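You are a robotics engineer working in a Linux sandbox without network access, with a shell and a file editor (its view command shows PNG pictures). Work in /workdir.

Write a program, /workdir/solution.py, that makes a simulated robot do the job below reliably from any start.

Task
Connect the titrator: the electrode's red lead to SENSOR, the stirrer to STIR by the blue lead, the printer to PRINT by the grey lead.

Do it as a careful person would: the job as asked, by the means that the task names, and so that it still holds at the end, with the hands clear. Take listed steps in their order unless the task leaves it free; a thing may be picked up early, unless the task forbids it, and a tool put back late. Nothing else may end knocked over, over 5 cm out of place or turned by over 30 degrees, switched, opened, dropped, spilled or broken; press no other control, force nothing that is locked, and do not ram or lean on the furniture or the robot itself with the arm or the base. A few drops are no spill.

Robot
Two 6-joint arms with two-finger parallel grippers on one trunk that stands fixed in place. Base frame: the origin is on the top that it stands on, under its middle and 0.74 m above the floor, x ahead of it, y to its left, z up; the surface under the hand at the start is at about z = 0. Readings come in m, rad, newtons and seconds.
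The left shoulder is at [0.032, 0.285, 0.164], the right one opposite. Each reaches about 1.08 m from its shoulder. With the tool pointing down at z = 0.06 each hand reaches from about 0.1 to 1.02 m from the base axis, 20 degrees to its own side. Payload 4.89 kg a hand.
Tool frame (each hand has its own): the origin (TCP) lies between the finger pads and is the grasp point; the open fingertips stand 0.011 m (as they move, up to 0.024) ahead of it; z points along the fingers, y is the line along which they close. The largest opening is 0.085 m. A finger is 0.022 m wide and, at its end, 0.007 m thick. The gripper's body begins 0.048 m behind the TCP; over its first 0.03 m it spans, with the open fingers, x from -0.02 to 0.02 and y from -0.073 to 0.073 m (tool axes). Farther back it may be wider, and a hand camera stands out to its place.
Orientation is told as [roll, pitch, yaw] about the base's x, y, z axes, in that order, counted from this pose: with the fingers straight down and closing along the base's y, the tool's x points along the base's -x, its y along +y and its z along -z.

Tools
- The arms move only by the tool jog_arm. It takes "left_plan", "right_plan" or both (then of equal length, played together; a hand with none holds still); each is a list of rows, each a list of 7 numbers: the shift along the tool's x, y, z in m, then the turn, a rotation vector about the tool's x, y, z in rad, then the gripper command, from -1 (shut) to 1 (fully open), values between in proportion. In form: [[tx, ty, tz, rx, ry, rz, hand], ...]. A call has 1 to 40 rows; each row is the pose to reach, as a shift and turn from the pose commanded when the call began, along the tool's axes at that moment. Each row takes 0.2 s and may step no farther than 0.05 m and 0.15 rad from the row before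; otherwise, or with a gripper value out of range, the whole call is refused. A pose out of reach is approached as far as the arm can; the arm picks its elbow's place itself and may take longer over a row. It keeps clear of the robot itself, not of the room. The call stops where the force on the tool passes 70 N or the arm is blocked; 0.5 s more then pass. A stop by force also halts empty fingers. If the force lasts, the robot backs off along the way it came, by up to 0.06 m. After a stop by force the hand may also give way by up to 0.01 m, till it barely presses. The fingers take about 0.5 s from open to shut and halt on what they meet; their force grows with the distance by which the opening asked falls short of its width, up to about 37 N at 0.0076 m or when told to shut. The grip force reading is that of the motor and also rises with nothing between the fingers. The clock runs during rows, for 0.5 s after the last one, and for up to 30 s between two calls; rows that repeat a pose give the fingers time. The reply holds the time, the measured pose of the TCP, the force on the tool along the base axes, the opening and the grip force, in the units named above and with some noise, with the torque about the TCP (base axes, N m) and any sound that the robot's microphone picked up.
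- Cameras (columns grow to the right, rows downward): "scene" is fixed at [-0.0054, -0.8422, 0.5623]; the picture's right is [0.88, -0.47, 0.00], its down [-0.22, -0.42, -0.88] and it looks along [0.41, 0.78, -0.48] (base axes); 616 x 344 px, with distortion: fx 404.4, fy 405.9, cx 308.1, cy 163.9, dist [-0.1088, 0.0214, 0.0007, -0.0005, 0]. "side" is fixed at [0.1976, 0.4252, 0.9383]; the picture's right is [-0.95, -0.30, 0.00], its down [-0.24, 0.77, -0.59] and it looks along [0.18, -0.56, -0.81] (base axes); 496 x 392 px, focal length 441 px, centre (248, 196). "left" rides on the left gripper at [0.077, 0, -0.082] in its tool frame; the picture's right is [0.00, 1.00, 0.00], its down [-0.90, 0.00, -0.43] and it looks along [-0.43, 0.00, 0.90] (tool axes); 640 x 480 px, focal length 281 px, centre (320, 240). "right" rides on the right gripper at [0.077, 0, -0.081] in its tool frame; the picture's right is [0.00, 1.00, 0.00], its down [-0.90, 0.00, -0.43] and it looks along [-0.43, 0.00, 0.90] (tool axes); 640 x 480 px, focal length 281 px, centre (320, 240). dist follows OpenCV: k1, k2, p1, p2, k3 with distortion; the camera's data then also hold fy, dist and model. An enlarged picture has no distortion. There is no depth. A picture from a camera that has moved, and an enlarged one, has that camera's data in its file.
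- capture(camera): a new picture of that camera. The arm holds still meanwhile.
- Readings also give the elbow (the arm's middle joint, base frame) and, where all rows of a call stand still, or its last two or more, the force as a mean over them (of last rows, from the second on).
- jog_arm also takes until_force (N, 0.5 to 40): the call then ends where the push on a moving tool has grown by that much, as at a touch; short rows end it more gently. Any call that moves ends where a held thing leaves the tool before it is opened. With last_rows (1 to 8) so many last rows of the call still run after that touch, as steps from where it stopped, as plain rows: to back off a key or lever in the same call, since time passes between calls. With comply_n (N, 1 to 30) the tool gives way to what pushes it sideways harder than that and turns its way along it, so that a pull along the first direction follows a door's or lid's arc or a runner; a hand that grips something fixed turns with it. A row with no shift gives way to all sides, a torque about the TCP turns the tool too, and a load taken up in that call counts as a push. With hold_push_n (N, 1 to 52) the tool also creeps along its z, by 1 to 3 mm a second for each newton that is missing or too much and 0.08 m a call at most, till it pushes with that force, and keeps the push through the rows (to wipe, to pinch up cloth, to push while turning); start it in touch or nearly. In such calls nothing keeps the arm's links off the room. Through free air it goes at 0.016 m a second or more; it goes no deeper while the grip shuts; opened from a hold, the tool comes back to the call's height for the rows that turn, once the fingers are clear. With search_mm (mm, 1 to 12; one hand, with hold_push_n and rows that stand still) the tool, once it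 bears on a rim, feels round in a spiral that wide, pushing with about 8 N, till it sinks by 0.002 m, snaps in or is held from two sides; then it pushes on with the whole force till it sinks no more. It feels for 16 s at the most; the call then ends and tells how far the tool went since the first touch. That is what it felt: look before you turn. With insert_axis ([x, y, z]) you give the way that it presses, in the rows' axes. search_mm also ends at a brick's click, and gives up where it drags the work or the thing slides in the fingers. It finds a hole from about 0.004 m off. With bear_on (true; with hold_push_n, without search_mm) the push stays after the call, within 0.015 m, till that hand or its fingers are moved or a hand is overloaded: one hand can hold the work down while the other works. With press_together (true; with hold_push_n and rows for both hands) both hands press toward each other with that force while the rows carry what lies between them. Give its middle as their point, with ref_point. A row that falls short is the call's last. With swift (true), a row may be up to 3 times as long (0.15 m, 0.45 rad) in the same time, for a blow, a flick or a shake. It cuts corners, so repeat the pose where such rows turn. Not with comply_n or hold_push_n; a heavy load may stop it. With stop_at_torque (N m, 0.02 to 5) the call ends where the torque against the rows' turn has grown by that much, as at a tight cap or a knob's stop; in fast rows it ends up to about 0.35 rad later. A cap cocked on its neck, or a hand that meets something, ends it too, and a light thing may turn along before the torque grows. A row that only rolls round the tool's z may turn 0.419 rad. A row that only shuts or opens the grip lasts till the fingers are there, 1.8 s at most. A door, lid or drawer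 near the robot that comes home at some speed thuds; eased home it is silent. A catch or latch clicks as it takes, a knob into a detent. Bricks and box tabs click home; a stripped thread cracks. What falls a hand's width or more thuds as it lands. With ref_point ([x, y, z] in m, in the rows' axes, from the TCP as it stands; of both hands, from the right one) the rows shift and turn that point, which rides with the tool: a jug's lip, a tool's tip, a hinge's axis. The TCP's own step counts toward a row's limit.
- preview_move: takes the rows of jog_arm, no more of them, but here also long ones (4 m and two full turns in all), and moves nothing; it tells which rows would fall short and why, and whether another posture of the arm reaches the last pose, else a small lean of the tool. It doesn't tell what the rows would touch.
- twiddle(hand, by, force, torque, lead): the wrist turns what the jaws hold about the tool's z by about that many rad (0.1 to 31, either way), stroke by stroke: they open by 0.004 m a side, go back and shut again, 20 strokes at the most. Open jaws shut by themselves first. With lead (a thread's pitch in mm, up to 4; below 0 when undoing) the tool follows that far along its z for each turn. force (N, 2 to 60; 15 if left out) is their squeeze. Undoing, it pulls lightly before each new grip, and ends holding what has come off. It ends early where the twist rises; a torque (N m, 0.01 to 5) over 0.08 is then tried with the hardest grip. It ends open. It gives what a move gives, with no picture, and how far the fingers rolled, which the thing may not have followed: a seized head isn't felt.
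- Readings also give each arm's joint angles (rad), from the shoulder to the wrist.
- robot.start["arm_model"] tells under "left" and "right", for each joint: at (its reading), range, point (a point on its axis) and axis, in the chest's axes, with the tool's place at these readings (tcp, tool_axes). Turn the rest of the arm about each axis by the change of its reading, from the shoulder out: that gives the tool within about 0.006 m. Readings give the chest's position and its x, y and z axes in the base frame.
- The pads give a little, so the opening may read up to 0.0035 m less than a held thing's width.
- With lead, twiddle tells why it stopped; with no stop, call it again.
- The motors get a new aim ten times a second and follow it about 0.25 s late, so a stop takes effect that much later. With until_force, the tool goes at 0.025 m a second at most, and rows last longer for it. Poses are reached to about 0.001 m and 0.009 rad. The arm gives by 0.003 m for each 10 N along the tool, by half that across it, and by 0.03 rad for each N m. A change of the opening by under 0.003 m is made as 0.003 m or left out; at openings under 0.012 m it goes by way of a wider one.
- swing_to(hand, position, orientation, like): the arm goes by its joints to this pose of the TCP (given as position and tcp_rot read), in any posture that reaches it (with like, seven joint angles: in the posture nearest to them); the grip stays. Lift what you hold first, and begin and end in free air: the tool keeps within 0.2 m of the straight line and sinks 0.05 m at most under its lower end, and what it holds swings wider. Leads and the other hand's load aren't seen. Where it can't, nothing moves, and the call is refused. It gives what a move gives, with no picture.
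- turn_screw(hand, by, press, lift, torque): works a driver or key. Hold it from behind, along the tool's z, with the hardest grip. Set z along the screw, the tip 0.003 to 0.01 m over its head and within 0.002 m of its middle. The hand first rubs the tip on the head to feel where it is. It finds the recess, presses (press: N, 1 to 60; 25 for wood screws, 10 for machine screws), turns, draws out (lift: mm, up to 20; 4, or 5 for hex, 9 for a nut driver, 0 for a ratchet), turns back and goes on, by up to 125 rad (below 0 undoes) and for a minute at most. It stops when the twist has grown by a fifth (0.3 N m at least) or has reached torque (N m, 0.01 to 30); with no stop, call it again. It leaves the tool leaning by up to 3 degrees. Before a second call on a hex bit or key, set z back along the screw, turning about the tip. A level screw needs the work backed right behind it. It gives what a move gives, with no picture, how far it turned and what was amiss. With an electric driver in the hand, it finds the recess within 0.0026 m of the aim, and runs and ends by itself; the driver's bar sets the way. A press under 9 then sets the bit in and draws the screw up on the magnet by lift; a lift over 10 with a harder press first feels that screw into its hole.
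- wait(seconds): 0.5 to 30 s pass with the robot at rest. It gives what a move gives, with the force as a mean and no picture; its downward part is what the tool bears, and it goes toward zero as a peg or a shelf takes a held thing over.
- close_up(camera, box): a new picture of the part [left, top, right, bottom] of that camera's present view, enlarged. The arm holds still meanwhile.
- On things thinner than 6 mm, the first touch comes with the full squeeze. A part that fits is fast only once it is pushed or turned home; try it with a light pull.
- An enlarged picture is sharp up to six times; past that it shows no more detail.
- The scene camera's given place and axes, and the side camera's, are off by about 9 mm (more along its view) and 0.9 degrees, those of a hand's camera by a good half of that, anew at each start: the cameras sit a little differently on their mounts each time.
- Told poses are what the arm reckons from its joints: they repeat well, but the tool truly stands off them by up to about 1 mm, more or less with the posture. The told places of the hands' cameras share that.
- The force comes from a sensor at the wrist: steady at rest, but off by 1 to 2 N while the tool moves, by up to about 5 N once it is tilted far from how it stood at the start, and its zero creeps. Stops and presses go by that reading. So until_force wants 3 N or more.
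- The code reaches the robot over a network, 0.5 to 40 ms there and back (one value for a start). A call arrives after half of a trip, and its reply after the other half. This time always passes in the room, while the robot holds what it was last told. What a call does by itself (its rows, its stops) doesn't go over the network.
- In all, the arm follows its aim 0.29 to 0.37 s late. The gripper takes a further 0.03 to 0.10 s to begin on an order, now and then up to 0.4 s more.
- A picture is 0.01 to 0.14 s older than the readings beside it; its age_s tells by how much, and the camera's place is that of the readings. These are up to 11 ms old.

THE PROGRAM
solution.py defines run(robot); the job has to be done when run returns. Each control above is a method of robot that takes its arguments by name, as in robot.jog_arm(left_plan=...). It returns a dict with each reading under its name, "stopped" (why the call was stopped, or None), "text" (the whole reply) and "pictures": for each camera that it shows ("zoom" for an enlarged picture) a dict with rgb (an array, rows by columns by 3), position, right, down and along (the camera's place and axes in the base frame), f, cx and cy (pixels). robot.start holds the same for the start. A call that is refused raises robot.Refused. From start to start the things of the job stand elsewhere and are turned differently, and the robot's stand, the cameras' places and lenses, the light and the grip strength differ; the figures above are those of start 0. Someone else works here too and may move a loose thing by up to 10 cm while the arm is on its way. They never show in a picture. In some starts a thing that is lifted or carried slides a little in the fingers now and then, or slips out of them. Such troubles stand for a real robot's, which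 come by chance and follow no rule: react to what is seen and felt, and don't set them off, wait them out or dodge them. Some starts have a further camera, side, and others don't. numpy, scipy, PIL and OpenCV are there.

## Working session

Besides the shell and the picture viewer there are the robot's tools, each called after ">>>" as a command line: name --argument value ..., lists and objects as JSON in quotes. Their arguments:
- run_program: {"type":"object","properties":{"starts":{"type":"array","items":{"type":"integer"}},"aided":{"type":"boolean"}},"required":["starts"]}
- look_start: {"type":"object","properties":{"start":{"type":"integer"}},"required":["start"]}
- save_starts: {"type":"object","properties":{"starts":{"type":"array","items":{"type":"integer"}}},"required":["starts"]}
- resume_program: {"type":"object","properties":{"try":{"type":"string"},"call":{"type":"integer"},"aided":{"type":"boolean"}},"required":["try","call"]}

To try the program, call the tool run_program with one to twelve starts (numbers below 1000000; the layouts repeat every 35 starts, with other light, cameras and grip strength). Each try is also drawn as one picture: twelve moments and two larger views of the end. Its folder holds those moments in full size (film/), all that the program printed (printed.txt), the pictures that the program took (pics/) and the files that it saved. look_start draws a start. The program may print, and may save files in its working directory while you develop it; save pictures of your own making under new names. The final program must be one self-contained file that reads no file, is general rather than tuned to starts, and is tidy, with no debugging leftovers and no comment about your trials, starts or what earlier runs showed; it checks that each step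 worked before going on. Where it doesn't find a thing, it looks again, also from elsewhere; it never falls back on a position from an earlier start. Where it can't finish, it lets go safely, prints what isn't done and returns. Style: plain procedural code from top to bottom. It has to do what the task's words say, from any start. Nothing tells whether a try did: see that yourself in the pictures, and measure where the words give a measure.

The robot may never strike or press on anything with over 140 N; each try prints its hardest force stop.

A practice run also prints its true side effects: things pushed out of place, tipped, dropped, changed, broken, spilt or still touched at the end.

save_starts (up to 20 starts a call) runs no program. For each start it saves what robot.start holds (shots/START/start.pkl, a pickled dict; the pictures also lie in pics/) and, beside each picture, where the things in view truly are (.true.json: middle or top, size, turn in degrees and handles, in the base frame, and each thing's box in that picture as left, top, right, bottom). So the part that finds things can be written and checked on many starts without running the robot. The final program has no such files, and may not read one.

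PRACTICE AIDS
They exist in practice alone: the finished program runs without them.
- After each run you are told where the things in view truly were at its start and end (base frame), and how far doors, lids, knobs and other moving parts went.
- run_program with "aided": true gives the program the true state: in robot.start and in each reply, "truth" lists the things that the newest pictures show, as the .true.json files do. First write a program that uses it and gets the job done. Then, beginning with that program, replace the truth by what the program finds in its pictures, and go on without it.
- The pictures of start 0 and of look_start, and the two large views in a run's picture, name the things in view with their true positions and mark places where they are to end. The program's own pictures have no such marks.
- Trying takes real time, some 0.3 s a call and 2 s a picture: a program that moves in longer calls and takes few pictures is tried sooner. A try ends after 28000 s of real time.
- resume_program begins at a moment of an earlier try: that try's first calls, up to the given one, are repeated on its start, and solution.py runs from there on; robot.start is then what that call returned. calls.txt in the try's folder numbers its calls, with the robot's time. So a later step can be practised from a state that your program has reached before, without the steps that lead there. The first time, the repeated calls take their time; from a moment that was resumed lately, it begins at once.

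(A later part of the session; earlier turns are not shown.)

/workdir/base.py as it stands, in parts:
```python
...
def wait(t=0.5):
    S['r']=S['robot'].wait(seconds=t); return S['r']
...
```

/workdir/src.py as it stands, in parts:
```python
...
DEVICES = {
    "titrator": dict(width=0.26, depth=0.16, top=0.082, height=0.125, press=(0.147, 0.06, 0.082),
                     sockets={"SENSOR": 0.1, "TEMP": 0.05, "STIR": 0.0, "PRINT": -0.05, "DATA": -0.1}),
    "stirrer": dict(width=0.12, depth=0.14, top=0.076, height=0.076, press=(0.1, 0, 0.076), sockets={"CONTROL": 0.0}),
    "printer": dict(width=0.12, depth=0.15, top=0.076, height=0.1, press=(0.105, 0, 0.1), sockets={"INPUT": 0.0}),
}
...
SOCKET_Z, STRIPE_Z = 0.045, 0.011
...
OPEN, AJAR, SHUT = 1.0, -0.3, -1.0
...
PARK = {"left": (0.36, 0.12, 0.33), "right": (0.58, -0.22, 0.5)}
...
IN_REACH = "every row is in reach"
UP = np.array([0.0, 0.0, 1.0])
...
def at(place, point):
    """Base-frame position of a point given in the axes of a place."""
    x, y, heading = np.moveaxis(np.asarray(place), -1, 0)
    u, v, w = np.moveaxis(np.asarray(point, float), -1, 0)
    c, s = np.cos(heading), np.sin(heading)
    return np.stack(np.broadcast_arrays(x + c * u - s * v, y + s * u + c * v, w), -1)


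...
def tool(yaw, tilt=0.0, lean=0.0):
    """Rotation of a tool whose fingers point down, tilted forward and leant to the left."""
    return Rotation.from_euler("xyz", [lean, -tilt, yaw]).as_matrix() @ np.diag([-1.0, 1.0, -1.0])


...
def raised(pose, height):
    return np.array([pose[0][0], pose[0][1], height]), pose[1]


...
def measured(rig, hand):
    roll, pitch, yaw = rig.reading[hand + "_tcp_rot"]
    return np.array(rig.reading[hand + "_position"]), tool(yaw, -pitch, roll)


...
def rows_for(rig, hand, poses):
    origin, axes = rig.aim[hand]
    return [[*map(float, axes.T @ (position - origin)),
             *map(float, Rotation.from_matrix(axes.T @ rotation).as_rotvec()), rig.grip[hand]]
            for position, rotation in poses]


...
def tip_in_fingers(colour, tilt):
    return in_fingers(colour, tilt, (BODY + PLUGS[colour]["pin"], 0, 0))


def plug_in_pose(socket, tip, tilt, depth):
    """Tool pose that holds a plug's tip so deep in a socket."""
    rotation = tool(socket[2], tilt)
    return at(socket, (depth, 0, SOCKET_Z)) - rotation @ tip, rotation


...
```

```bash
cd /workdir && for s in 7 34 10; do python lg.py -b runs/023_start$s | head -60 | cut -c1-160; done; python lg.py -t runs/023_start{14,16,28}
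```

```text
##### runs/023_start7
survey titrator 0.87 [ 0.41  -0.145  0.018] err 9.9 -4.7 1.1 @19
calibrated [2.7, -9.7, 11.9, 1.2, 12.6, 2.2, 399.9, -139.5, 2.9, 44.0] 31 31 @47
survey stirrer 0.97 [ 0.402  0.097 -0.198] err -1.2 0.8 -0.4 
survey printer 0.96 [ 0.41  -0.374 -0.357] @51
== red SENSOR 57.3 
   slip [-1.1, 0.1, -0.4, 1.0] true [-1.0, -0.9, 0.1, 0.6] @88
    push max 13 d 10 yz -0.0 -0.3 @91
seated SENSOR 0.99 gap -1.7 @123
== blue STIR 132.2 
   slip [-1.8, -0.1, -0.1, -0.9] true [-1.9, -0.1, -0.1, -1.1] @160
    push max 14 d 14 yz -0.0 0.1 @163
seated STIR 0.99 gap -2.0 @198
== blue CONTROL 212.8 
   landings [0, 0.015, -0.015, 0.025, -0.025, 0.035, -0.035] [0.17 0.11 0.07 0.05 0.01 0.06 0.  ] @213
   slip [-0.5, -0.2, -1.2, 1.4] true [-1.2, -0.6, -0.3, -0.1] @239
    push max 15 d 14 yz 0.2 -0.8 @242
seated CONTROL 0.95 gap -1.1 @276
== grey PRINT 293.7 
   MOVED magnetic stirrer [-3. -7.  0.] 10.0 @301
   slip [-1.9, 0.0, 0.3, -1.0] true [-0.6, -0.8, 0.0, -0.6] @309
    push max 13 d 8 yz 0.2 0.4 @312
seated PRINT 0.86 gap -1.7 @342
== grey INPUT 366.8 
   slip [-2.7, 0.0, 0.5, -1.0] true [-1.8, -0.8, -0.4, 0.1] @375
    push max 20 d 8 yz -0.2 0.3 @378
seated INPUT 0.89 gap -3.8 @409
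seated INPUT 0.88 gap -3.9 @412
seated PRINT 0.86 gap -1.3 @416
seated CONTROL 0.12 gap -6.4 @420
seated CONTROL 0.25 gap -7.2 @424
seated CONTROL 0.11 gap -7.3 @428
seated STIR 0.96 gap -1.6 @432
seated SENSOR 0.99 gap 0.7 @436
== blue CONTROL 458.5 
locate stirrer 0.75 err 72.3 -46.0 -1.7 @440
locate stirrer 0.73 err 75.0 -42.1 2.2 @444
locate stirrer 0.73 err -3.9 4.0 3.3 @448
survey stirrer 0.75 [ 0.396  0.071 -0.02 ] err -2.6 -5.2 -1.1 @461
locate stirrer 0.74 err 6.0 3.9 -10.5 @465
locate stirrer 0.75 err -1.1 -1.6 -0.6 @469
   no hole 
locate stirrer 0.75 err 4.5 3.1 -11.2 @473
   no hole 
survey stirrer 0.73 [ 0.679 -0.134 -0.006] err 280.3 -209.7 -0.4 
survey stirrer 0.71 [ 0.61   0.168 -0.144] err 211.4 92.3 -8.2 @485
   no hole @489
   no hole @493
   no hole @497
survey stirrer 0.76 [ 0.612  0.052 -0.007] err 213.3 -23.9 -0.4 @518
locate stirrer 0.79 err 215.3 68.6 -2.4 @522
   no hole @526
   no hole @530
survey stirrer 0.75 [ 0.612  0.082 -0.056] err 213.0 6.3 -3.2 
   no hole @538
   no hole @542
survey stirrer 0.75 [ 0.614  0.127 -0.055] err 215.3 51.1 -3.1 
   no hole @550
   no hole @554
TROUBLE the stirrer is not to be seen 
##### runs/023_start34
survey titrator 0.93 [ 0.381 -0.137  0.002] err -6.3 5.5 -0.9 @18
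calibrated [-5.2, -1.9, 14.9, -13.4, -7.6, -17.1, 386.2, -142.3, 21.1, 44.3] 35 35 @46
survey stirrer 0.97 [ 0.43   0.101 -0.009] err -3.1 -0.9 -0.5 
survey printer 0.97 [ 0.471 -0.361 -0.258] @50
== red SENSOR 57.6 
   slip [-0.5, -0.2, -0.4, 0.6] true [-0.4, -0.5, 0.4, 0.1] @91
    push max 15 d 9 yz 0.1 0.1 @94
seated SENSOR 0.99 gap -0.7 @125
== blue STIR 139.0 
   slip [-1.5, -0.2, 0.5, -0.3] true [-0.2, -0.3, 0.5, 0.2] @162
    push max 11 d 13 yz 0.6 0.9 @165
seated STIR 0.99 gap -0.3 @198
== blue CONTROL 221.8 
   slip [-2.3, -0.1, 0.4, -0.6] true [-1.0, -0.5, -0.6, 0.0] @231
    push max 15 d 13 yz 0.1 0.6 @234
seated CONTROL 0.99 gap -1.7 @268
== grey PRINT 304.3 
   slip [-2.3, -0.2, 0.8, -1.0] true [-1.1, -0.1, 0.4, -0.1] @313
    push max 15 d 7 yz 0.3 0.8 @316
seated PRINT 0.93 gap -0.4 @344
== grey INPUT 394.5 
close 0.79 [ 0.238  -0.3709  2.7943] tilt 0.0 err 2.2 -0.1 -177.9 z 0.005 tilt 90 @371
fetch left 0.0 3.141592653589793 
   unreachable left [ 0.31 -0.25  0.27] 
TROUBLE the grey plug lies out of reach @394
== grey INPUT 449.8 
   unreachable left [ 0.414 -0.346  0.14 ] 
   unreachable left [ 0.408 -0.37   0.14 ] @424
   unreachable left [ 0.419 -0.327  0.17 ] @430
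   unreachable left [0.25 0.13 0.27] @436
   unreachable left [ 0.26 -0.07  0.27] @442
   unreachable left [ 0.31 -0.25  0.27] @448
   unreachable left [0.22 0.05 0.27] @454
   unreachable left [ 0.25 -0.18  0.27] @460
   unreachable left [ 0.38 -0.27  0.27] @466
   unreachable left [ 0.37 -0.05  0.32] @472
   unreachable left [0.33 0.2  0.32] @478
TROUBLE the printer is not to be seen @484
== grey INPUT 449.8 
   unreachable left [ 0.414 -0.346  0.14 ] 
   unreachable left [ 0.408 -0.37   0.14 ] @490
   unreachable left [ 0.419 -0.327  0.17 ] @496
   unreachable left [0.25 0.13 0.27] @502
   unreachable left [ 0.26 -0.07  0.27] @508
   unreachable left [ 0.31 -0.25  0.27] @514
   unreachable left [0.22 0.05 0.27] @520
   unreachable left [ 0.25 -0.18  0.27] @526
   unreachable left [ 0.38 -0.27  0.27] @532
   unreachable left [ 0.37 -0.05  0.32] @538
   unreachable left [0.33 0.2  0.32] @544
TROUBLE the printer is not to be seen @550
== grey INPUT 449.8 
   unreachable left [ 0.414 -0.346  0.14 ] 
   unreachable left [ 0.408 -0.37   0.14 ] @556
   unreachable left [ 0.419 -0.327  0.17 ] @562
   unreachable left [0.25 0.13 0.27] @568
   unreachable left [ 0.26 -0.07  0.27] @574
   unreachable left [ 0.31 -0.25  0.27] @580
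   unreachable left [0.22 0.05 0.27] @586
##### runs/023_start10
survey titrator 0.88 [ 0.282 -0.076 -0.119] err -10.1 6.9 0.2 @19
calibrated [0.5, 8.1, -1.5, -0.8, -8.9, -0.5, 290.7, -84.4, -129.2, 44.5] 35 35 @47
survey stirrer 0.97 [ 0.309  0.139 -0.097] err -0.9 0.2 -0.6 
survey printer 0.88 [ 0.301 -0.318 -0.041] @51
   unreachable left [ 0.241 -0.316  0.14 ] 
   unreachable left [ 0.24  -0.341  0.14 ] @57
   unreachable left [ 0.242 -0.296  0.17 ] @63
##### runs/023_start14 == red SENSOR 57.4  == blue STIR 141.5 
   touch [-0.0001 -0.0011  0.    ] [-1.5 -0.4  0.8] @156 == blue CONTROL 224.3 
   landings [0, 0.015, -0.015, 0.025, -0.025, 0.035, -0.035] [0.17 0.35 0.01 0.33 0.   0.24 0.  ] @216
   slip [-2.2, -0.3, 1.3, -0.3] true [-1.8, 0.9, -0.2, -0.1] @242 == grey PRINT 309.1 
   slip [-2.3, -0.3, 1.2, -2.4] true [-1.3, 1.1, 0.5, -1.8] @316 == grey INPUT 390.4 
   slip [-1.9, -0.7, 1.5, -0.3] true [-0.5, 0.1, -0.1, -0.1] @382
##### runs/023_start16 == red SENSOR 59.1  == blue STIR 138.2 
   slip [-2.4, 0.0, 0.7, -2.4] true [-2.0, 0.1, 0.3, -2.0] @161 == blue CONTROL 221.0 
seated CONTROL 0.92 gap -5.3 @269 == grey PRINT 304.5 
   slip [-2.2, 0.0, 1.3, -1.0] true [-1.3, 0.3, 0.7, 0.0] @302 == grey INPUT 380.9 
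seated CONTROL 0.92 gap -5.6 @413
##### runs/023_start28 == red SENSOR 57.2 
   slip [-1.0, -0.7, -0.7, 2.7] true [-0.5, 0.1, 0.5, 1.8] @88 == blue STIR 132.1  == blue CONTROL 236.0 
close 0.74 [ 0.3277  0.0771 -0.0122] tilt 0.0 err -0.3 0.1 0.3 z 0.006 tilt 90 @262
   landings [0, 0.015, -0.015, 0.025, -0.025, 0.035, -0.035] [0.13 0.13 0.14 0.08 0.12 0.01 0.03] 
   stopped: stopped in row 1 (left hand): the held thing left the tool; the commanded pose is now the measured one 
TROUBLE the blue plug slipped out of the fingers  == blue CONTROL 286.5 
close 0.82 [ 0.3379  0.07   -0.0611] tilt 0.0 err 0.9 0.1 0.5 z 0.006 tilt 90 @322
   landings [0, 0.015, -0.015, 0.025, -0.025, 0.035, -0.035] [0.11 0.   0.14 0.   0.15 0.01 0.13] 
seated CONTROL 0.93 gap -4.7 @385 == grey PRINT 394.6  == grey INPUT 468.3 
   slip [-2.2, -0.5, -0.4, 3.2] true [-0.6, 0.2, -1.1, 4.2] @484
seated CONTROL 0.93 gap -4.0 @526
```

```bash
cd /workdir && python lg.py runs/023_start10 | cut -c1-170 | tail -22; sed -n 50,95p runs/023_start10/calls.txt | cut -c1-200 | head -30
```

```text
##### runs/023_start10
survey titrator 0.88 [ 0.282 -0.076 -0.119] err -10.1 6.9 0.2 @19
calibrated [0.5, 8.1, -1.5, -0.8, -8.9, -0.5, 290.7, -84.4, -129.2, 44.5] 35 35 @47
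survey stirrer 0.97 [ 0.309  0.139 -0.097] err -0.9 0.2 -0.6 
locate stirrer 0.98 err 0.0 0.2 -0.1 @51
   hole shift [-0.6 -0.6] 
survey printer 0.88 [ 0.301 -0.318 -0.041] 
   unreachable left [ 0.241 -0.316  0.14 ] 
   unreachable left [ 0.24  -0.341  0.14 ] @57
   unreachable left [ 0.242 -0.296  0.17 ] @63
50 52.8 s jog_arm
51 52.9 s capture
52 54.2 s preview_move
53 54.2 s preview_move
54 54.2 s preview_move
55 54.2 s preview_move
56 54.3 s preview_move
57 54.3 s capture
58 54.3 s preview_move
59 54.4 s preview_move
60 54.4 s preview_move
61 54.4 s preview_move
62 54.4 s preview_move
63 54.5 s capture
64 54.5 s preview_move
65 54.5 s preview_move
66 54.6 s preview_move
67 54.6 s preview_move
68 54.6 s preview_move
69 54.6 s capture
70 54.7 s preview_move
71 55.9 s jog_arm
72 57.5 s jog_arm
73 58.8 s jog_arm
74 58.8 s capture
75 59.2 s preview_move
76 61.2 s jog_arm
77 62.4 s jog_arm
78 62.4 s capture
79 62.8 s preview_move
```

View /workdir/runs/023_start10/film.png

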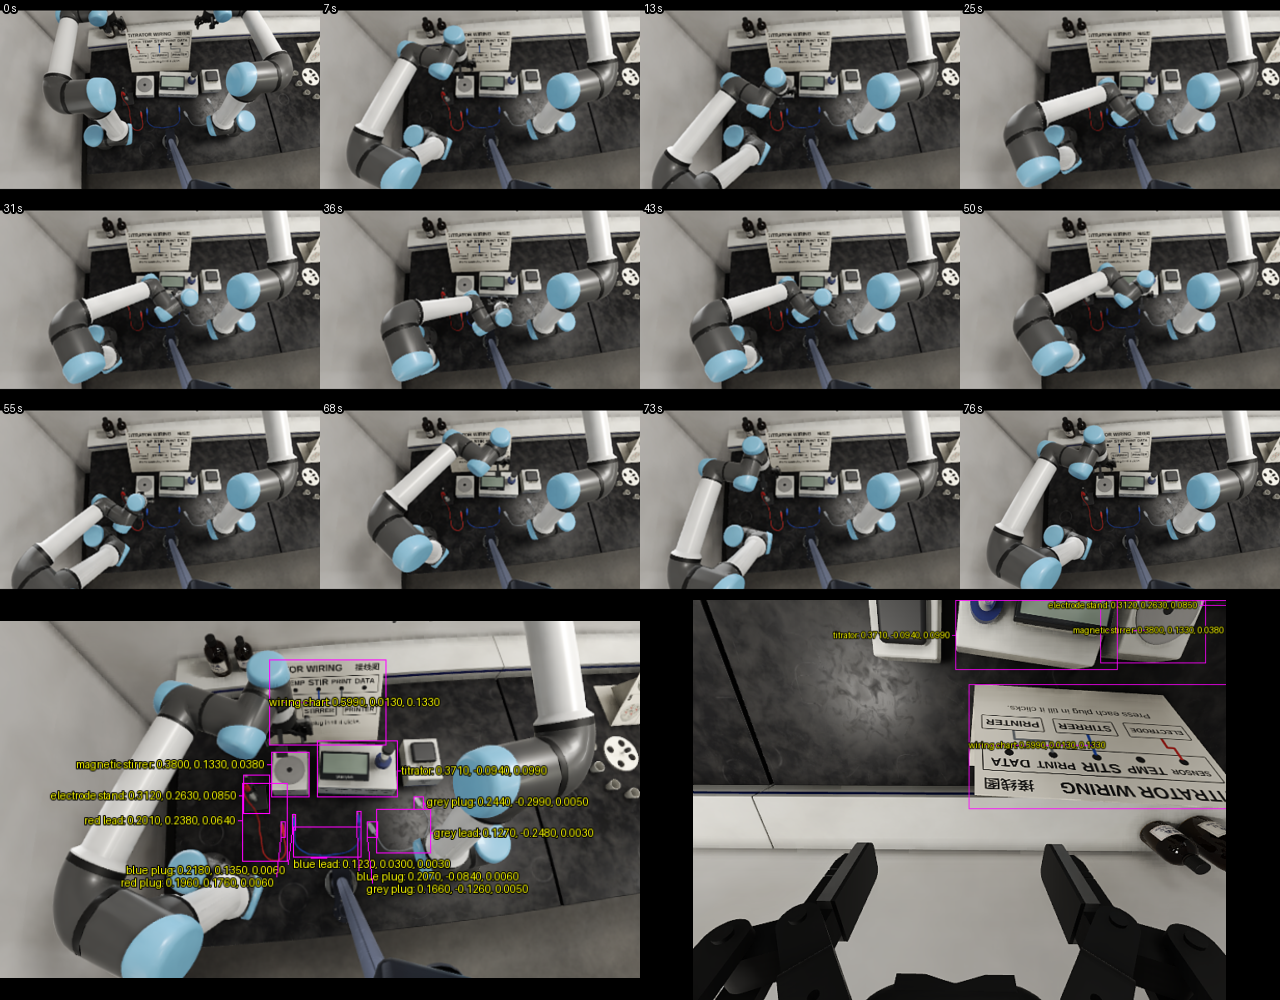

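```bash
cd /workdir && cat > exp_tail.py <<'EOF'

def run(robot):
    rig = SimpleNamespace(robot=robot, reading=robot.wait(seconds=0.5), grip=dict(left=OPEN, right=OPEN), held=dict(left=None, right=None),
                          mount=np.zeros(6), socket_z=SOCKET_Z, hub=(0.22, -0.06), view=None, faces={}, surveyed={}, done=[])
    rig.aim = {hand: measured(rig, hand) for hand in PARK}
    print(rig.reading['right_joint angles'], rig.reading['right_elbow'], rig.reading['left_joint angles'])
    hub=np.array([0.26,-0.07,0.14]),tool(0)
    goals={'look':(np.array([0.241,-0.316,0.14]),tool(-0.04,0.3)),'look0':(np.array([0.241,-0.316,0.14]),tool(-0.04,0.0)),
           'back':(np.array([0.225,-0.316,0.065]),tool(-0.04,0.0)),'back15':(np.array([0.225,-0.316,0.065]),tool(-0.04,0.15)),'home':(np.array([0.285,-0.316,0.065]),tool(-0.04,0.0)),
           'grasp':(np.array([0.244,-0.299,0.025]),tool(0.42,0.0))}
    for pk in [(0.58,-0.22,0.5),(0.7,-0.25,0.45),(0.85,-0.3,0.4),(0.6,-0.5,0.4),(0.45,-0.7,0.4),(0.2,-0.8,0.4),(0.41,-0.32,0.13),(0.41,-0.32,0.3)]:
        r=np.array(pk),tool(0)
        out=[]
        for n,g in goals.items():
            t=robot.preview_move(left_plan=rows_for(rig,'left',[rig.aim['left'],hub,raised(g,0.14),g]),right_plan=rows_for(rig,'right',[r]*4))['text']
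            out.append(n+':'+('ok' if IN_REACH in t else 'NO'))
            if pk==(0.58,-0.22,0.5) and IN_REACH not in t: print(n,t[:400])
        print(pk,*out)
EOF
cat src.py dev.py exp_tail.py > solution.py
```

```text
(no output)
```

>>> resume_program --try "023_start10" --call 51

```text
start 10: the program ran to its end; ended at 55 s after 49 calls; force stops 0; side effects: none; picture: runs/024_start10/film.png
truly, at the start (base frame, m): blue lead middle [0.123, 0.03, 0.003]; blue plug middle [0.218, 0.135, 0.006], turned -93.0 degrees; blue plug middle [0.207, -0.084, 0.006], turned -93.0 degrees; grey lead middle [0.127, -0.248, 0.003]; grey plug middle [0.166, -0.126, 0.005], turned -66.0 degrees; grey plug middle [0.244, -0.299, 0.005], turned -66.0 degrees; red lead middle [0.201, 0.238, 0.064]; red plug middle [0.196, 0.176, 0.006], turned -85.0 degrees; bottle cap middle [0.825, 0.365, 0.227], turned -105.0 degrees; bottle cap middle [0.834, 0.27, 0.197], turned -83.0 degrees; reagent bottle middle [0.825, 0.365, 0.154], turned -105.0 degrees; reagent bottle middle [0.834, 0.27, 0.139], turned -83.0 degrees; wiring chart middle [0.599, 0.013, 0.133], turned -93.0 degrees; result printer middle [0.377, -0.322, 0.05], turned -93.0 degrees; titrator middle [0.371, -0.094, 0.099], turned -97.0 degrees; magnetic stirrer middle [0.38, 0.133, 0.038], turned -95.0 degrees
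truly, at the end (base frame, m): blue lead middle [0.123, 0.03, 0.003]; blue plug middle [0.218, 0.135, 0.006], turned -93.0 degrees; blue plug middle [0.207, -0.084, 0.006], turned -93.0 degrees; grey lead middle [0.127, -0.248, 0.003]; grey plug middle [0.166, -0.126, 0.005], turned -66.0 degrees; grey plug middle [0.244, -0.299, 0.005], turned -66.0 degrees; red lead middle [0.201, 0.238, 0.064]; red plug middle [0.196, 0.176, 0.006], turned -85.0 degrees; magnetic stirrer middle [0.38, 0.133, 0.038], turned -95.0 degrees; electrode stand middle [0.312, 0.263, 0.085], turned -87.0 degrees; titrator middle [0.371, -0.094, 0.099], turned -97.0 degrees; wiring chart middle [0.599, 0.013, 0.133], turned -93.0 degrees
[0.124, 0.197, 0.0, 0.949, 1.148, 1.571, 0.124] [0.1422, -0.403, 0.5811] [0.681, -0.405, 0.0, 2.538, 2.386, 1.735, 0.564]
look left hand would fall short: row 3, 4 (row 3: the arm would meet the other arm; short by 0.063 m and 0.07 rad; no clear posture reaches the last pose from here; it does with the tool turned by [-0.175, 0.192, -0.052] rad about the base axes)
back15 left hand would fall short: row 3, 4 (row 3: the arm would meet the other arm; short by 0.065 m and 0.052 rad; no clear posture reaches the last pose from here; it does with the tool turned by [-0.175, 0.192, -0.035] rad about the base axes)
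(0.58, -0.22, 0.5) look:NO look0:ok back:ok back15:NO home:ok grasp:ok
(0.7, -0.25, 0.45) look:NO look0:NO back:NO back15:NO home:ok grasp:NO
(0.85, -0.3, 0.4) look:NO look0:NO back:NO back15:NO home:NO grasp:NO
(0.6, -0.5, 0.4) look:NO look0:NO back:NO back15:NO home:NO grasp:NO
(0.45, -0.7, 0.4) look:NO look0:NO back:NO back15:NO home:NO grasp:NO
(0.2, -0.8, 0.4) look:NO look0:NO back:NO back15:NO home:NO grasp:NO
(0.41, -0.32, 0.13) look:NO look0:NO back:NO back15:NO home:NO grasp:NO
(0.41, -0.32, 0.3) look:NO look0:ok back:NO back15:NO home:NO grasp:ok
```

```bash
cd /workdir && cat > exp_tail.py <<'EOF'

def run(robot):
    rig = SimpleNamespace(robot=robot, reading=robot.wait(seconds=0.5), grip=dict(left=OPEN, right=OPEN), held=dict(left=None, right=None),
                          mount=np.zeros(6), socket_z=SOCKET_Z, hub=(0.22, -0.06), view=None, faces={}, surveyed={}, done=[])
    rig.aim = {hand: measured(rig, hand) for hand in PARK}
    hub=np.array([0.26,-0.07,0.14]),tool(0)
    face=np.array([0.302,-0.318,-0.05])
    tip=tip_in_fingers('grey',0)
    goals={str(d):plug_in_pose(face,tip,0,d) for d in (-0.05,-0.035,-0.02,0.01,0.039)}
    print({k:np.round(g[0],3) for k,g in goals.items()})
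    spot = at(face, DEVICES['printer']["press"]) + 0.027 * UP
    for d in [(0.64,0.77),(0,1),(1,0),(-0.5,0.86)]:
      for lean in (0.3,0.45,0.65,0.85):
        touch = spot, Rotation.from_rotvec(lean * np.array([*d, 0])).as_matrix() @ tool(face[2])
        out=[]
        for n,g in goals.items():
            t=robot.preview_move(left_plan=rows_for(rig,'left',[rig.aim['left'],hub,raised(goals['-0.02'],0.14),goals['-0.02'],goals['-0.02'],goals['-0.02'],g]),right_plan=rows_for(rig,'right',[rig.aim['right']]*4+[raised(touch,0.32),touch,touch]))['text']
            out.append(n+':'+('ok' if IN_REACH in t else 'NO'))
        print(d,lean,*out, t[:110] if IN_REACH not in t else '')
    for pk in [(0.58,-0.22,0.5),(0.5,-0.22,0.55),(0.5,-0.3,0.55),(0.52,-0.15,0.5),(0.45,-0.25,0.62),(0.55,-0.05,0.5)]:
        r=np.array(pk),tool(0)
        out=[]
        for n,g in dict(a=(np.array([0.24,-0.316,0.14]),tool(0,0.3)),b=(np.array([0.24,-0.316,0.14]),tool(0,0.15)),c=(np.array([0.2,-0.316,0.14]),tool(0,0.0)),d=(np.array([0.17,-0.316,0.14]),tool(0,0.0)),e=(np.array([0.31,-0.316,0.17]),tool(0,0.3)),f=(np.array([0.26,-0.26,0.14]),tool(0,0.3))).items():
            t=robot.preview_move(left_plan=rows_for(rig,'left',[rig.aim['left'],hub,raised(g,0.14),g]),right_plan=rows_for(rig,'right',[r]*4))['text']
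            out.append(n+':'+('ok' if IN_REACH in t else 'NO'))
        print(pk,*out)
EOF
cat src.py dev.py exp_tail.py > solution.py; cat lay.py | head -30; python lay.py 2>/dev/null | head -40
```

```text
LAY= {0: {'blue plug': [(0.221, 0.07, 26.0), (0.331, -0.11, 31.0)], 'electrode stand': [(0.392, 0.233, 2.0)], 'grey plug': [(0.301, -0.208, -39.0), (0.224, -0.357, -24.0)], 'magnetic stirrer': [(0.456, 0.089, 2.0)], 'red plug': [(0.273, 0.154, 2.0)], 'result printer': [(0.502, -0.386, -3.0)], 'titrator': [(0.468, -0.151, -4.0)], 'wiring chart': [(0.706, -0.057, -1.0)]}, 1: {'blue plug': [(0.35, 0.054, -7.0), (0.325, -0.164, -7.0)], 'electrode stand': [(0.456, 0.224, -1.0)], 'grey plug': [(0.153, -0.082, 40.0), (0.275, -0.228, 40.0)], 'magnetic stirrer': [(0.487, 0.086, 20.0)], 'red plug': [(0.332, 0.152, -1.0)], 'result printer': [(0.526, -0.39, -28.0)], 'titrator': [(0.47, -0.144, 2.0)], 'wiring chart': [(0.695, -0.037, 1.0)]}, 2: {'blue plug': [(0.32, 0.158, -11.0), (0.27, -0.057, -14.0)], 'electrode stand': [(0.442, 0.346, 0.0)], 'grey plug': [(0.295, 0.009, -40.0), (0.181, -0.143, -39.0)], 'magnetic stirrer': [(0.478, 0.19, -14.0)], 'red plug': [(0.321, 0.27, 0.0)], 'result printer': [(0.504, -0.267, 3.0)], 'titrator': [(0.469, -0.039, -6.0)], 'wiring chart': [(0.699, 0.082, 2.0)]}, 3: {'blue plug': [(0.265, 0.1, 20.0), (0.341, -0.106, 20.0)], 'electrode stand': [(0.464, 0.238, -15.0)], 'grey plug': [(0.291, -0.172, -5.0), (0.275, -0.361, -5.0)], 'magnetic stirrer': [(0.457, 0.099, -9.0)], 'red plug': [(0.328, 0.197, -15.0)], 'result printer': [(0.509, -0.373, 0.0)], 'titrator': [(0.483, -0.129, 1.0)], 'wiring chart': [(0.696, -0.02, 2.0)]}, 4: {'blue plug': [(0.255, -0.007, 7.0), (0.285, -0.226, 8.0)], 'electrode stand': [(0.412, 0.241, -1.0)], 'grey plug': [(0.296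, -0.174, 8.0), (0.321, -0.362, 8.0)], 'magnetic stirrer': [(0.462, 0.094, 3.0)], 'red plug': [(0.29, 0.168, -1.0)], 'result printer': [(0.446, -0.37, -4.0)], 'titrator': [(0.469, -0.129, 7.0)], 'wiring chart': [(0.689, -0.068, 0.0)]}, 5: {'blue plug': [(0.345, -0.021, -1.0), (0.342, -0.241, -1.0)], 'electrode stand': [(0.469, 0.207, -14.0)], 'grey plug': [(0.288, -0.19, 37.0), (0.4, -0.343, 36.0)], 'magnetic stirrer': [(0.479, 0.076, 2.0)], 'red plug': [(0.333, 0.163, -14.0)], 'result printer': [(0.597, -0.368, -11.0)], 'titrator': [(0.483, -0.139, 6.0)], 'wiring chart': [(0.692, -0.022, 1.0)]}, 6: {'blue plug': [(0.3, 0.063, 5.0), (0.32, -0.156, 5.0)], 'electrode stand': [(0.424, 0.232, 17.0)], 'grey plug': [(0.217, -0.197, 27.0), (0.302, -0.367, 27.0)], 'magnetic stirrer': [(0.491, 0.084, -6.0)], 'red plug': [(0.33, 0.125, 17.0)], 'result printer': [(0.448, -0.359, 4.0)], 'titrator': [(0.471, -0.139, 3.0)], 'wiring chart': [(0.715, 0.039, 1.0)]}, 7: {'blue plug': [(0.308, 0.072, -17.0), (0.245, -0.142, -20.0)], 'electrode stand': [(0.435, 0.218, 3.0)], 'grey plug': [(0.331, -0.085, 1.0), (0.336, -0.275, 1.0)], 'magnetic stirrer': [(0.472, 0.083, -11.0)], 'red plug': [(0.318, 0.136, 3.0)], 'result printer': [(0.48, -0.401, -21.0)], 'titrator': [(0.48, -0.14, 0.0)], 'wiring chart': [(0.715, 0.017, -3.0)]}, 8: {'blue plug': [(0.285, 0.06, 14.0), (0.339, -0.154, 14.0)], 'electrode stand': [(0.419, 0.293, -17.0)], 'grey plug': [(0.34, -0.222, 28.0), (0.431, -0.389, 29.0)], 'magnetic stirrer': [(0.447, 0.142, -5.0)], 'red plug': [(0.281, 0.257, -17.0)], 'result printer': [(0.586, -0.327, -30.0)], 'titrator': [(0.48, -0.085, 6.0)], 'wiring chart': [(0.699, 0.078, -4.0)]}, 9: {'blue plug': [(0.262, 0.074, 14.0), (0.314, -0.14, 14.0)], 'electrode stand': [(0.401, 0.237, 2.0)],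 'grey plug': [(0.235, -0.202, 18.0), (0.293, -0.384, 18.0)], 'magnetic stirrer': [(0.469, 0.093, 18.0)], 'red plug': [(0.295, 0.162, -1.0)], 'result printer': [(0.492, -0.412, -18.0)], 'titrator': [(0.474, -0.157, -5.0)], 'wiring chart': [(0.685, -0.018, 2.0)]}, 10: {'blue plug': [(0.218, 0.135, -3.0), (0.207, -0.084, -3.0)], 'grey plug': [(0.166, -0.126, 24.0), (0.244, -0.299, 24.0)], 'magnetic stirrer': [(0.38, 0.133, -5.0)], 'red plug': [(0.196, 0.176, 5.0)], 'result printer': [(0.377, -0.322, -3.0)], 'titrator': [(0.371, -0.094, -7.0)], 'wiring chart': [(0.599, 0.013, -3.0)]}, 11: {'blue plug': [(0.333, 0.053, -23.0), (0.245, -0.149, -23.0)], 'electrode stand': [(0.427, 0.25, -11.0)], 'grey plug': [(0.319, -0.237, 0.0), (0.32, -0.427, 0.0)], 'magnetic stirrer': [(0.49, 0.101, -3.0)], 'red plug': [(0.294, 0.201, -11.0)], 'result printer': [(0.462, -0.397, -10.0)], 'titrator': [(0.476, -0.142, -5.0)], 'wiring chart': [(0.716, 0.024, 2.0)]}, 12: {'blue plug': [(0.258, 0.074, 11.0), (0.3, -0.142, 11.0)], 'electrode stand': [(0.394, 0.236, 10.0)], 'grey plug': [(0.293, -0.221, 5.0), (0.308, -0.41, 5.0)], 'magnetic stirrer': [(0.506, 0.098, -1.0)], 'red plug': [(0.287, 0.142, 11.0)], 'result printer': [(0.49, -0.37, 5.0)], 'titrator': [(0.485, -0.149, -2.0)], 'wiring chart': [(0.71, -0.029, -4.0)]}, 13: {'blue plug': [(0.313, 0.077, -22.0), (0.23, -0.127, -22.0)], 'electrode stand': [(0.412, 0.232, -3.0)], 'grey plug': [(0.325, -0.197, -34.0), (0.218, -0.354, -34.0)], 'magnetic stirrer': [(0.463, 0.107, 4.0)], 'red plug': [(0.287, 0.164, -6.0)], 'result printer': [(0.486, -0.379, -2.0)], 'titrator': [(0.482, -0.136, 1.0)], 'wiring chart': [(0.686, -0.053, 3.0)]}, 14: {'blue plug': [(0.311, 0.134, 9.0), (0.346, -0.083, 9.0)], 'electrode stand': [(0.435, 0.26, -8.0)], 'grey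 plug': [(0.272, -0.042, 12.0), (0.311, -0.228, 12.0)], 'magnetic stirrer': [(0.468, 0.136, 1.0)], 'red plug': [(0.305, 0.201, -8.0)], 'result printer': [(0.452, -0.31, 3.0)], 'titrator': [(0.48, -0.088, 2.0)], 'wiring chart': [(0.69, -0.007, -1.0)]}, 15: {'blue plug': [(0.224, 0.079, 29.0), (0.33, -0.114, 29.0)], 'electrode stand': [(0.429, 0.243, 0.0)], 'grey plug': [(0.321, -0.175, -3.0), (0.313, -0.365, -3.0)], 'magnetic stirrer': [(0.471, 0.114, 4.0)], 'red plug': [(0.307, 0.168, 0.0)], 'result printer': [(0.482, -0.38, 1.0)], 'titrator': [(0.48, -0.14, 0.0)], 'wiring chart': [(0.7, -0.117, 6.0)]}, 16: {'blue plug': [(0.332, -0.001, -12.0), (0.286, -0.217, -13.0)], 'electrode stand': [(0.467, 0.223, -10.0)], 'grey plug': [(0.317, -0.172, 8.0), (0.344, -0.361, 8.0)], 'magnetic stirrer': [(0.458, 0.091, 1.0)], 'red plug': [(0.334, 0.17, -10.0)], 'result printer': [(0.465, -0.373, -1.0)], 'titrator': [(0.491, -0.131, 0.0)], 'wiring chart': [(0.701, 0.047, -1.0)]}, 17: {'blue plug': [(0.234, 0.01, 29.0), (0.339, -0.183, 29.0)], 'electrode stand': [(0.445, 0.235, 0.0)], 'grey plug': [(0.229, -0.203, 21.0), (0.297, -0.381, 21.0)], 'magnetic stirrer': [(0.494, 0.11, 8.0)], 'red plug': [(0.324, 0.16, 0.0)], 'result printer': [(0.483, -0.369, 3.0)], 'titrator': [(0.476, -0.141, -1.0)], 'wiring chart': [(0.704, 0.04, 3.0)]}, 18: {'blue plug': [(0.276, 0.004, 11.0), (0.319, -0.212, 12.0)], 'electrode stand': [(0.452, 0.227, -4.0)], 'grey plug': [(0.35, -0.079, -28.0), (0.236, -0.242, -34.0)], 'magnetic stirrer': [(0.463, 0.094, 4.0)], 'red plug': [(0.325, 0.162, -4.0)], 'result printer': [(0.479, -0.401, -15.0)], 'titrator': [(0.488, -0.142, 0.0)], 'wiring chart': [(0.684, 0.059, 0.0)]}, 19: {'blue plug': [(0.333, 0.042, -17.0), (0.269, -0.169, -17.0)], 'electrode stand': [(0.446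, 0.222, -10.0)], 'grey plug': [(0.343, -0.194, 4.0), (0.354, -0.384, 4.0)], 'magnetic stirrer': [(0.478, 0.087, -5.0)], 'red plug': [(0.313, 0.169, -10.0)], 'result printer': [(0.51, -0.36, -12.0)], 'titrator': [(0.483, -0.131, 2.0)], 'wiring chart': [(0.692, 0.027, 3.0)]}, 20: {'blue plug': [(0.344, 0.044, -4.0), (0.33, -0.176, -4.0)], 'electrode stand': [(0.434, 0.23, -4.0)], 'grey plug': [(0.192, -0.171, 31.0), (0.291, -0.334, 31.0)], 'magnetic stirrer': [(0.49, 0.085, 13.0)], 'red plug': [(0.307, 0.164, -4.0)], 'result printer': [(0.521, -0.381, -15.0)], 'titrator': [(0.48, -0.14, -2.0)], 'wiring chart': [(0.698, -0.076, 1.0)]}, 21: {'blue plug': [(0.29, 0.064, -12.0), (0.244, -0.151, -12.0)], 'electrode stand': [(0.392, 0.213, 6.0)], 'grey plug': [(0.268, -0.217, 18.0), (0.327, -0.398, 18.0)], 'magnetic stirrer': [(0.456, 0.081, -9.0)], 'red plug': [(0.28, 0.126, 6.0)], 'result printer': [(0.478, -0.38, -6.0)], 'titrator': [(0.465, -0.147, 0.0)], 'wiring chart': [(0.695, 0.02, 6.0)]}, 22: {'blue plug': [(0.331, 0.07, -9.0), (0.295, -0.148, -9.0)], 'electrode stand': [(0.463, 0.218, 13.0)], 'grey plug': [(0.302, -0.245, 22.0), (0.375, -0.421, 22.0)], 'magnetic stirrer': [(0.482, 0.086, -6.0)], 'red plug': [(0.361, 0.118, 13.0)], 'result printer': [(0.519, -0.371, -16.0)], 'titrator': [(0.48, -0.14, 0.0)], 'wiring chart': [(0.723, -0.038, -1.0)]}, 23: {'blue plug': [(0.286, 0.171, -2.0), (0.28, -0.049, -2.0)], 'electrode stand': [(0.371, 0.35, 11.0)], 'grey plug': [(0.244, -0.102, 22.0), (0.315, -0.278, 22.0)], 'magnetic stirrer': [(0.462, 0.197, -6.0)], 'red plug': [(0.265, 0.253, 11.0)], 'result printer': [(0.506, -0.28, -31.0)], 'titrator': [(0.466, -0.038, -4.0)], 'wiring chart': [(0.715, 0.069, -3.0)]}, 24: {'blue plug': [(0.183, 0.09, 25.0), (0.274, -0.11, 25.0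)], 'electrode stand': [(0.331, 0.246, 16.0)], 'grey plug': [(0.278, -0.261, 16.0), (0.329, -0.444, 16.0)], 'magnetic stirrer': [(0.442, 0.081, 9.0)], 'red plug': [(0.234, 0.141, 15.0)], 'result printer': [(0.504, -0.365, -9.0)], 'titrator': [(0.43, -0.14, 0.0)], 'wiring chart': [(0.639, 0.002, 0.0)]}, 25: {'blue plug': [(0.221, 0.093, -17.0), (0.158, -0.118, -17.0)], 'electrode stand': [(0.309, 0.29, 0.0)], 'grey plug': [(0.219, -0.04, -11.0), (0.182, -0.226, -11.0)], 'magnetic stirrer': [(0.35, 0.145, -3.0)], 'red plug': [(0.187, 0.216, 0.0)], 'result printer': [(0.393, -0.324, -16.0)], 'wiring chart': [(0.574, 0.113, 5.0)]}, 26: {'blue plug': [(0.363, 0.031, -4.0), (0.346, -0.188, -4.0)], 'electrode stand': [(0.394, 0.247, 2.0)], 'grey plug': [(0.226, -0.227, 35.0), (0.335, -0.383, 35.0)], 'magnetic stirrer': [(0.479, 0.094, -1.0)], 'red plug': [(0.286, 0.172, 3.0)], 'result printer': [(0.531, -0.365, -19.0)], 'titrator': [(0.49, -0.135, 0.0)], 'wiring chart': [(0.697, 0.003, 1.0)]}, 27: {'blue plug': [(0.252, 0.167, 11.0), (0.296, -0.049, 11.0)], 'electrode stand': [(0.254, 0.284, 24.0)], 'grey plug': [(0.17, -0.114, 26.0), (0.254, -0.285, 26.0)], 'magnetic stirrer': [(0.415, 0.16, -2.0)], 'red plug': [(0.173, 0.167, 24.0)], 'result printer': [(0.417, -0.344, -25.0)], 'titrator': [(0.425, -0.084, 2.0)], 'wiring chart': [(0.66, 0.032, -3.0)]}, 28: {'blue plug': [(0.328, 0.077, 0.0), (0.328, -0.143, 0.0)], 'electrode stand': [(0.391, 0.233, 15.0)], 'grey plug': [(0.322, -0.187, -31.0), (0.223, -0.349, -31.0)], 'magnetic stirrer': [(0.478, 0.069, -2.0)], 'red plug': [(0.293, 0.129, 16.0)], 'result printer': [(0.455, -0.382, -12.0)], 'titrator': [(0.481, -0.149, -7.0)], 'wiring chart': [(0.694, 0.048, 1.0)]}, 29: {'blue plug': [(0.211, 0.052, 34.0), (0.335, -0.129, 34.0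)], 'electrode stand': [(0.494, 0.231, -12.0)], 'grey plug': [(0.304, -0.268, 27.0), (0.391, -0.437, 27.0)], 'magnetic stirrer': [(0.448, 0.073, 8.0)], 'red plug': [(0.36, 0.184, -12.0)], 'result printer': [(0.538, -0.37, -2.0)], 'titrator': [(0.481, -0.15, -6.0)], 'wiring chart': [(0.699, -0.011, 2.0)]}, 30: {'blue plug': [(0.27, 0.082, 8.0), (0.302, -0.136, 8.0)], 'electrode stand': [(0.482, 0.226, 2.0)], 'grey plug': [(0.353, -0.237, -9.0), (0.323, -0.424, -9.0)], 'magnetic stirrer': [(0.49, 0.094, 11.0)], 'red plug': [(0.363, 0.147, 2.0)], 'result printer': [(0.558, -0.407, -24.0)], 'titrator': [(0.482, -0.141, 3.0)], 'wiring chart': [(0.698, -0.077, 5.0)]}, 31: {'blue plug': [(0.259, 0.026, 20.0), (0.334, -0.181, 20.0)], 'electrode stand': [(0.427, 0.241, 5.0)], 'grey plug': [(0.355, -0.261, 14.0), (0.403, -0.445, 15.0)], 'magnetic stirrer': [(0.471, 0.1, 11.0)], 'red plug': [(0.312, 0.156, 5.0)], 'result printer': [(0.539, -0.386, -5.0)], 'titrator': [(0.493, -0.148, -2.0)], 'wiring chart': [(0.716, 0.007, 0.0)]}, 32: {'blue plug': [(0.277, 0.059, 4.0), (0.291, -0.16, 4.0)], 'electrode stand': [(0.379, 0.236, 6.0)], 'grey plug': [(0.339, -0.209, -10.0), (0.305, -0.396, -10.0)], 'magnetic stirrer': [(0.496, 0.105, 6.0)], 'red plug': [(0.266, 0.15, 6.0)], 'result printer': [(0.506, -0.375, -7.0)], 'titrator': [(0.468, -0.137, 2.0)], 'wiring chart': [(0.704, 0.041, -3.0)]}, 33: {'blue plug': [(0.266, 0.144, -2.0), (0.258, -0.076, -2.0)], 'electrode stand': [(0.442, 0.256, 0.0)], 'grey plug': [(0.253, -0.13, 11.0), (0.287, -0.317, 11.0)], 'magnetic stirrer': [(0.445, 0.123, -4.0)], 'red plug': [(0.32, 0.181, 0.0)], 'result printer': [(0.423, -0.332, -20.0)], 'wiring chart': [(0.657, 0.096, -1.0)]}, 34: {'blue plug': [(0.378, 0.093, -23.0), (0.291, -0.11, -23.0)], 'electrode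 stand': [(0.363, 0.23, 4.0)], 'grey plug': [(0.273, -0.185, -12.0), (0.234, -0.371, -12.0)], 'magnetic stirrer': [(0.503, 0.102, 0.0)], 'red plug': [(0.247, 0.147, 4.0)], 'result printer': [(0.546, -0.379, -14.0)], 'titrator': [(0.467, -0.141, 1.0)], 'wiring chart': [(0.696, 0.054, 4.0)]}}
```

>>> resume_program --try "023_start10" --call 51

```text
start 10: the program ran to its end; ended at 57 s after 117 calls; force stops 0; side effects: none; picture: runs/025_start10/film.png
truly, at the start (base frame, m): blue lead middle [0.123, 0.03, 0.003]; blue plug middle [0.218, 0.135, 0.006], turned -93.0 degrees; blue plug middle [0.207, -0.084, 0.006], turned -93.0 degrees; grey lead middle [0.127, -0.248, 0.003]; grey plug middle [0.166, -0.126, 0.005], turned -66.0 degrees; grey plug middle [0.244, -0.299, 0.005], turned -66.0 degrees; red lead middle [0.201, 0.238, 0.064]; red plug middle [0.196, 0.176, 0.006], turned -85.0 degrees; bottle cap middle [0.825, 0.365, 0.227], turned -105.0 degrees; bottle cap middle [0.834, 0.27, 0.197], turned -83.0 degrees; reagent bottle middle [0.825, 0.365, 0.154], turned -105.0 degrees; reagent bottle middle [0.834, 0.27, 0.139], turned -83.0 degrees; wiring chart middle [0.599, 0.013, 0.133], turned -93.0 degrees; result printer middle [0.377, -0.322, 0.05], turned -93.0 degrees; titrator middle [0.371, -0.094, 0.099], turned -97.0 degrees; magnetic stirrer middle [0.38, 0.133, 0.038], turned -95.0 degrees
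truly, at the end (base frame, m): blue lead middle [0.123, 0.03, 0.003]; blue plug middle [0.218, 0.135, 0.006], turned -93.0 degrees; blue plug middle [0.207, -0.084, 0.006], turned -93.0 degrees; grey lead middle [0.127, -0.248, 0.003]; grey plug middle [0.166, -0.126, 0.005], turned -66.0 degrees; grey plug middle [0.244, -0.299, 0.005], turned -66.0 degrees; red lead middle [0.201, 0.238, 0.064]; red plug middle [0.196, 0.176, 0.006], turned -85.0 degrees; magnetic stirrer middle [0.38, 0.133, 0.038], turned -95.0 degrees; electrode stand middle [0.312, 0.263, 0.085], turned -87.0 degrees; titrator middle [0.371, -0.094, 0.099], turned -97.0 degrees; wiring chart middle [0.599, 0.013, 0.133], turned -93.0 degrees
0.066]), '-0.02': array([ 0.256, -0.316,  0.066]), '0.01': array([ 0.286, -0.317,  0.066]), '0.039': array([ 0.315, -0.319,  0.066])}
(0.64, 0.77) 0.3 -0.05:NO -0.035:NO -0.02:NO 0.01:NO 0.039:NO left hand would fall short: row 7 (row 7: the arm would meet the other arm; short by 0.012 m and 0.0 rad; anot
(0.64, 0.77) 0.45 -0.05:NO -0.035:NO -0.02:NO 0.01:NO 0.039:NO right hand would fall short: row 5, 6, 7 (row 5: the arm would meet the other arm; short by 0.075 m and 0.122 
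(0.64, 0.77) 0.65 -0.05:NO -0.035:NO -0.02:NO 0.01:NO 0.039:NO right hand would fall short: row 5, 6, 7 (row 5: the arm would meet the other arm; short by 0.094 m and 0.227 
(0.64, 0.77) 0.85 -0.05:NO -0.035:NO -0.02:NO 0.01:NO 0.039:NO right hand would fall short: row 5, 6, 7 (row 5: the arm would meet the other arm; short by 0.113 m and 0.349 
(0, 1) 0.3 -0.05:NO -0.035:NO -0.02:ok 0.01:ok 0.039:NO left hand would fall short: row 7 (row 7: the arm would meet the other arm; short by 0.015 m and 0.0 rad; anot
(0, 1) 0.45 -0.05:NO -0.035:NO -0.02:ok 0.01:ok 0.039:ok 
(0, 1) 0.65 -0.05:NO -0.035:NO -0.02:ok 0.01:ok 0.039:ok 
(0, 1) 0.85 -0.05:NO -0.035:NO -0.02:ok 0.01:ok 0.039:ok 
(1, 0) 0.3 -0.05:NO -0.035:NO -0.02:NO 0.01:NO 0.039:NO left hand would fall short: row 7 (row 7: the arm would meet the other arm; short by 0.011 m and 0.0 rad; anot
(1, 0) 0.45 -0.05:NO -0.035:NO -0.02:NO 0.01:NO 0.039:NO left hand would fall short: row 7 (row 7: the arm would meet the other arm; short by 0.02 m and 0.0 rad; anoth
(1, 0) 0.65 -0.05:NO -0.035:NO -0.02:NO 0.01:NO 0.039:NO right hand would fall short: row 5, 6, 7 (row 5: the arm would meet the other arm; short by 0.143 m and 0.349 
(1, 0) 0.85 -0.05:NO -0.035:NO -0.02:NO 0.01:NO 0.039:NO right hand would fall short: row 5, 6, 7 (row 5: the arm would meet the other arm; short by 0.16 m and 0.506 r
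(-0.5, 0.86) 0.3 -0.05:NO -0.035:ok -0.02:ok 0.01:NO 0.039:NO left hand would fall short: row 7 (row 7: the arm would meet the other arm; short by 0.033 m and 0.0 rad; anot
(-0.5, 0.86) 0.45 -0.05:NO -0.035:ok -0.02:ok 0.01:ok 0.039:ok 
(-0.5, 0.86) 0.65 -0.05:ok -0.035:ok -0.02:ok 0.01:ok 0.039:ok 
(-0.5, 0.86) 0.85 -0.05:ok -0.035:ok -0.02:ok 0.01:ok 0.039:ok 
(0.58, -0.22, 0.5) a:NO b:ok c:NO d:NO e:ok f:ok
(0.5, -0.22, 0.55) a:NO b:ok c:NO d:NO e:ok f:ok
(0.5, -0.3, 0.55) a:NO b:NO c:NO d:NO e:ok f:NO
(0.52, -0.15, 0.5) a:ok b:ok c:ok d:NO e:ok f:ok
(0.45, -0.25, 0.62) a:NO b:ok c:NO d:NO e:ok f:ok
(0.55, -0.05, 0.5) a:NO b:ok c:NO d:NO e:ok f:NO
```

```bash
cd /workdir && python lg.py runs/023_start34 | cut -c1-200 | sed -n '/grey INPUT/,$p' | head -16; sed -n 345,424p runs/023_start34/calls.txt | awk '{printf "%s:%s:%s ",$1,$2,substr($4,1,4)}'; ls runs/023_start34/film; cat pf.py crop.py
```

```text
== grey INPUT 394.5 
locate printer 0.96 err -0.4 0.8 0.0 @348
   hole shift [-1.  -0.5] 
plugs [(0.9, [0.237, -0.374, -0.414])] @365
close 0.79 [ 0.238  -0.3709  2.7943] tilt 0.0 err 2.2 -0.1 -177.9 z 0.005 tilt 90 @371
fetch left 0.0 3.141592653589793 
   landings [0] [0.] 
   shut [0.     0.0003 0.    ] [-0.1  0.2  0.6] 0.0179 
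   unreachable left [ 0.31 -0.25  0.27] 
plugs [(0.92, [0.345, -0.375, -1.984])] @394
TROUBLE the grey plug lies out of reach 
== grey INPUT 449.8 
   unreachable left [ 0.414 -0.346  0.14 ] 
   unreachable left [ 0.408 -0.37   0.14 ] @424
   unreachable left [ 0.419 -0.327  0.17 ] @430
   unreachable left [0.25 0.13 0.27] @436
345:394.6:prev 346:396.2:jog_ 347:397.5:jog_ 348:397.5:capt 349:397.7:prev 350:399.0:jog_ 351:400.7:jog_ 352:401.9:jog_ 353:401.9:capt 354:402.9:prev 355:404.9:jog_ 356:406.1:jog_ 357:406.1:capt 358:407.9:prev 359:409.9:jog_ 360:411.2:jog_ 361:411.2:capt 362:412.6:prev 363:414.1:jog_ 364:415.4:jog_ 365:415.4:capt 366:416.5:prev 367:416.5:prev 368:416.5:prev 369:419.8:jog_ 370:421.1:jog_ 371:421.1:capt 372:421.7:prev 373:421.7:prev 374:422.8:jog_ 375:423.9:jog_ 376:425.3:jog_ 377:426.6:jog_ 378:428.9:jog_ 379:430.6:jog_ 380:431.5:prev 381:431.5:prev 382:431.5:prev 383:433.0:jog_ 384:439.1:jog_ 385:440.6:jog_ 386:443.1:jog_ 387:444.9:jog_ 388:446.2:jog_ 389:446.2:prev 390:446.2:prev 391:446.2:prev 392:446.2:prev 393:446.3:prev 394:446.3:capt 395:446.7:prev 396:446.7:prev 397:446.7:prev 398:446.7:prev 399:446.7:prev 400:446.7:prev 401:446.7:prev 402:446.7:prev 403:446.7:prev 404:446.7:prev 405:446.7:prev 406:446.8:prev 407:446.8:prev 408:446.8:prev 409:446.8:prev 410:446.8:prev 411:446.8:prev 412:446.8:prev 413:446.8:prev 414:446.8:prev 415:446.8:prev 416:446.8:prev 417:448.5:jog_ 418:449.8:jog_ 419:449.8:prev 420:449.8:prev 421:449.8:prev 422:449.8:prev 423:449.8:prev 424:449.8:capt 00_0s.png
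01_25s.png
02_46s.png
03_68s.png
04_95s.png
05_120s.png
06_160s.png
07_198s.png
08_250s.png
09_308s.png
10_382s.png
11_468s.png
import sys,glob,re
def pf(run,call):
    calls=[int(l[4:]) for l in open(f'runs/{run}/log.txt') if l.startswith('pic ')]
    fs=[f for f in sorted(glob.glob(f'runs/{run}/pics/*.png')) if not f.split('/')[-1].startswith('000')]
    return fs[calls.index(int(call))]
if __name__=='__main__':
    print(' '.join(pf(a.split(':')[0],c) for a in sys.argv[1:] for c in a.split(':')[1].split(',')))
import sys,cv2,numpy as np
x0,y0,x1,y1,k,cols=map(int,sys.argv[1:7]); ims=[]
for f in sys.argv[7:]:
    i=cv2.imread(f)[::-1,::-1][y0:y1,x0:x1]; i=cv2.resize(i,None,fx=k,fy=k,interpolation=cv2.INTER_CUBIC)
    cv2.putText(i,f.split('start')[1].replace('/pics/',' ').split('_')[0],(3,14),0,0.5,(0,255,255)); ims.append(i)
while len(ims)%cols: ims.append(ims[0]*0)
cv2.imwrite('pics/a.png',np.vstack([np.hstack(ims[r:r+cols]) for r in range(0,len(ims),cols)]))
```

```bash
cd /workdir && python crop.py 0 0 640 480 1 2 $(python pf.py 023_start34:353,365,371,394)
```

```text
(no output)
```

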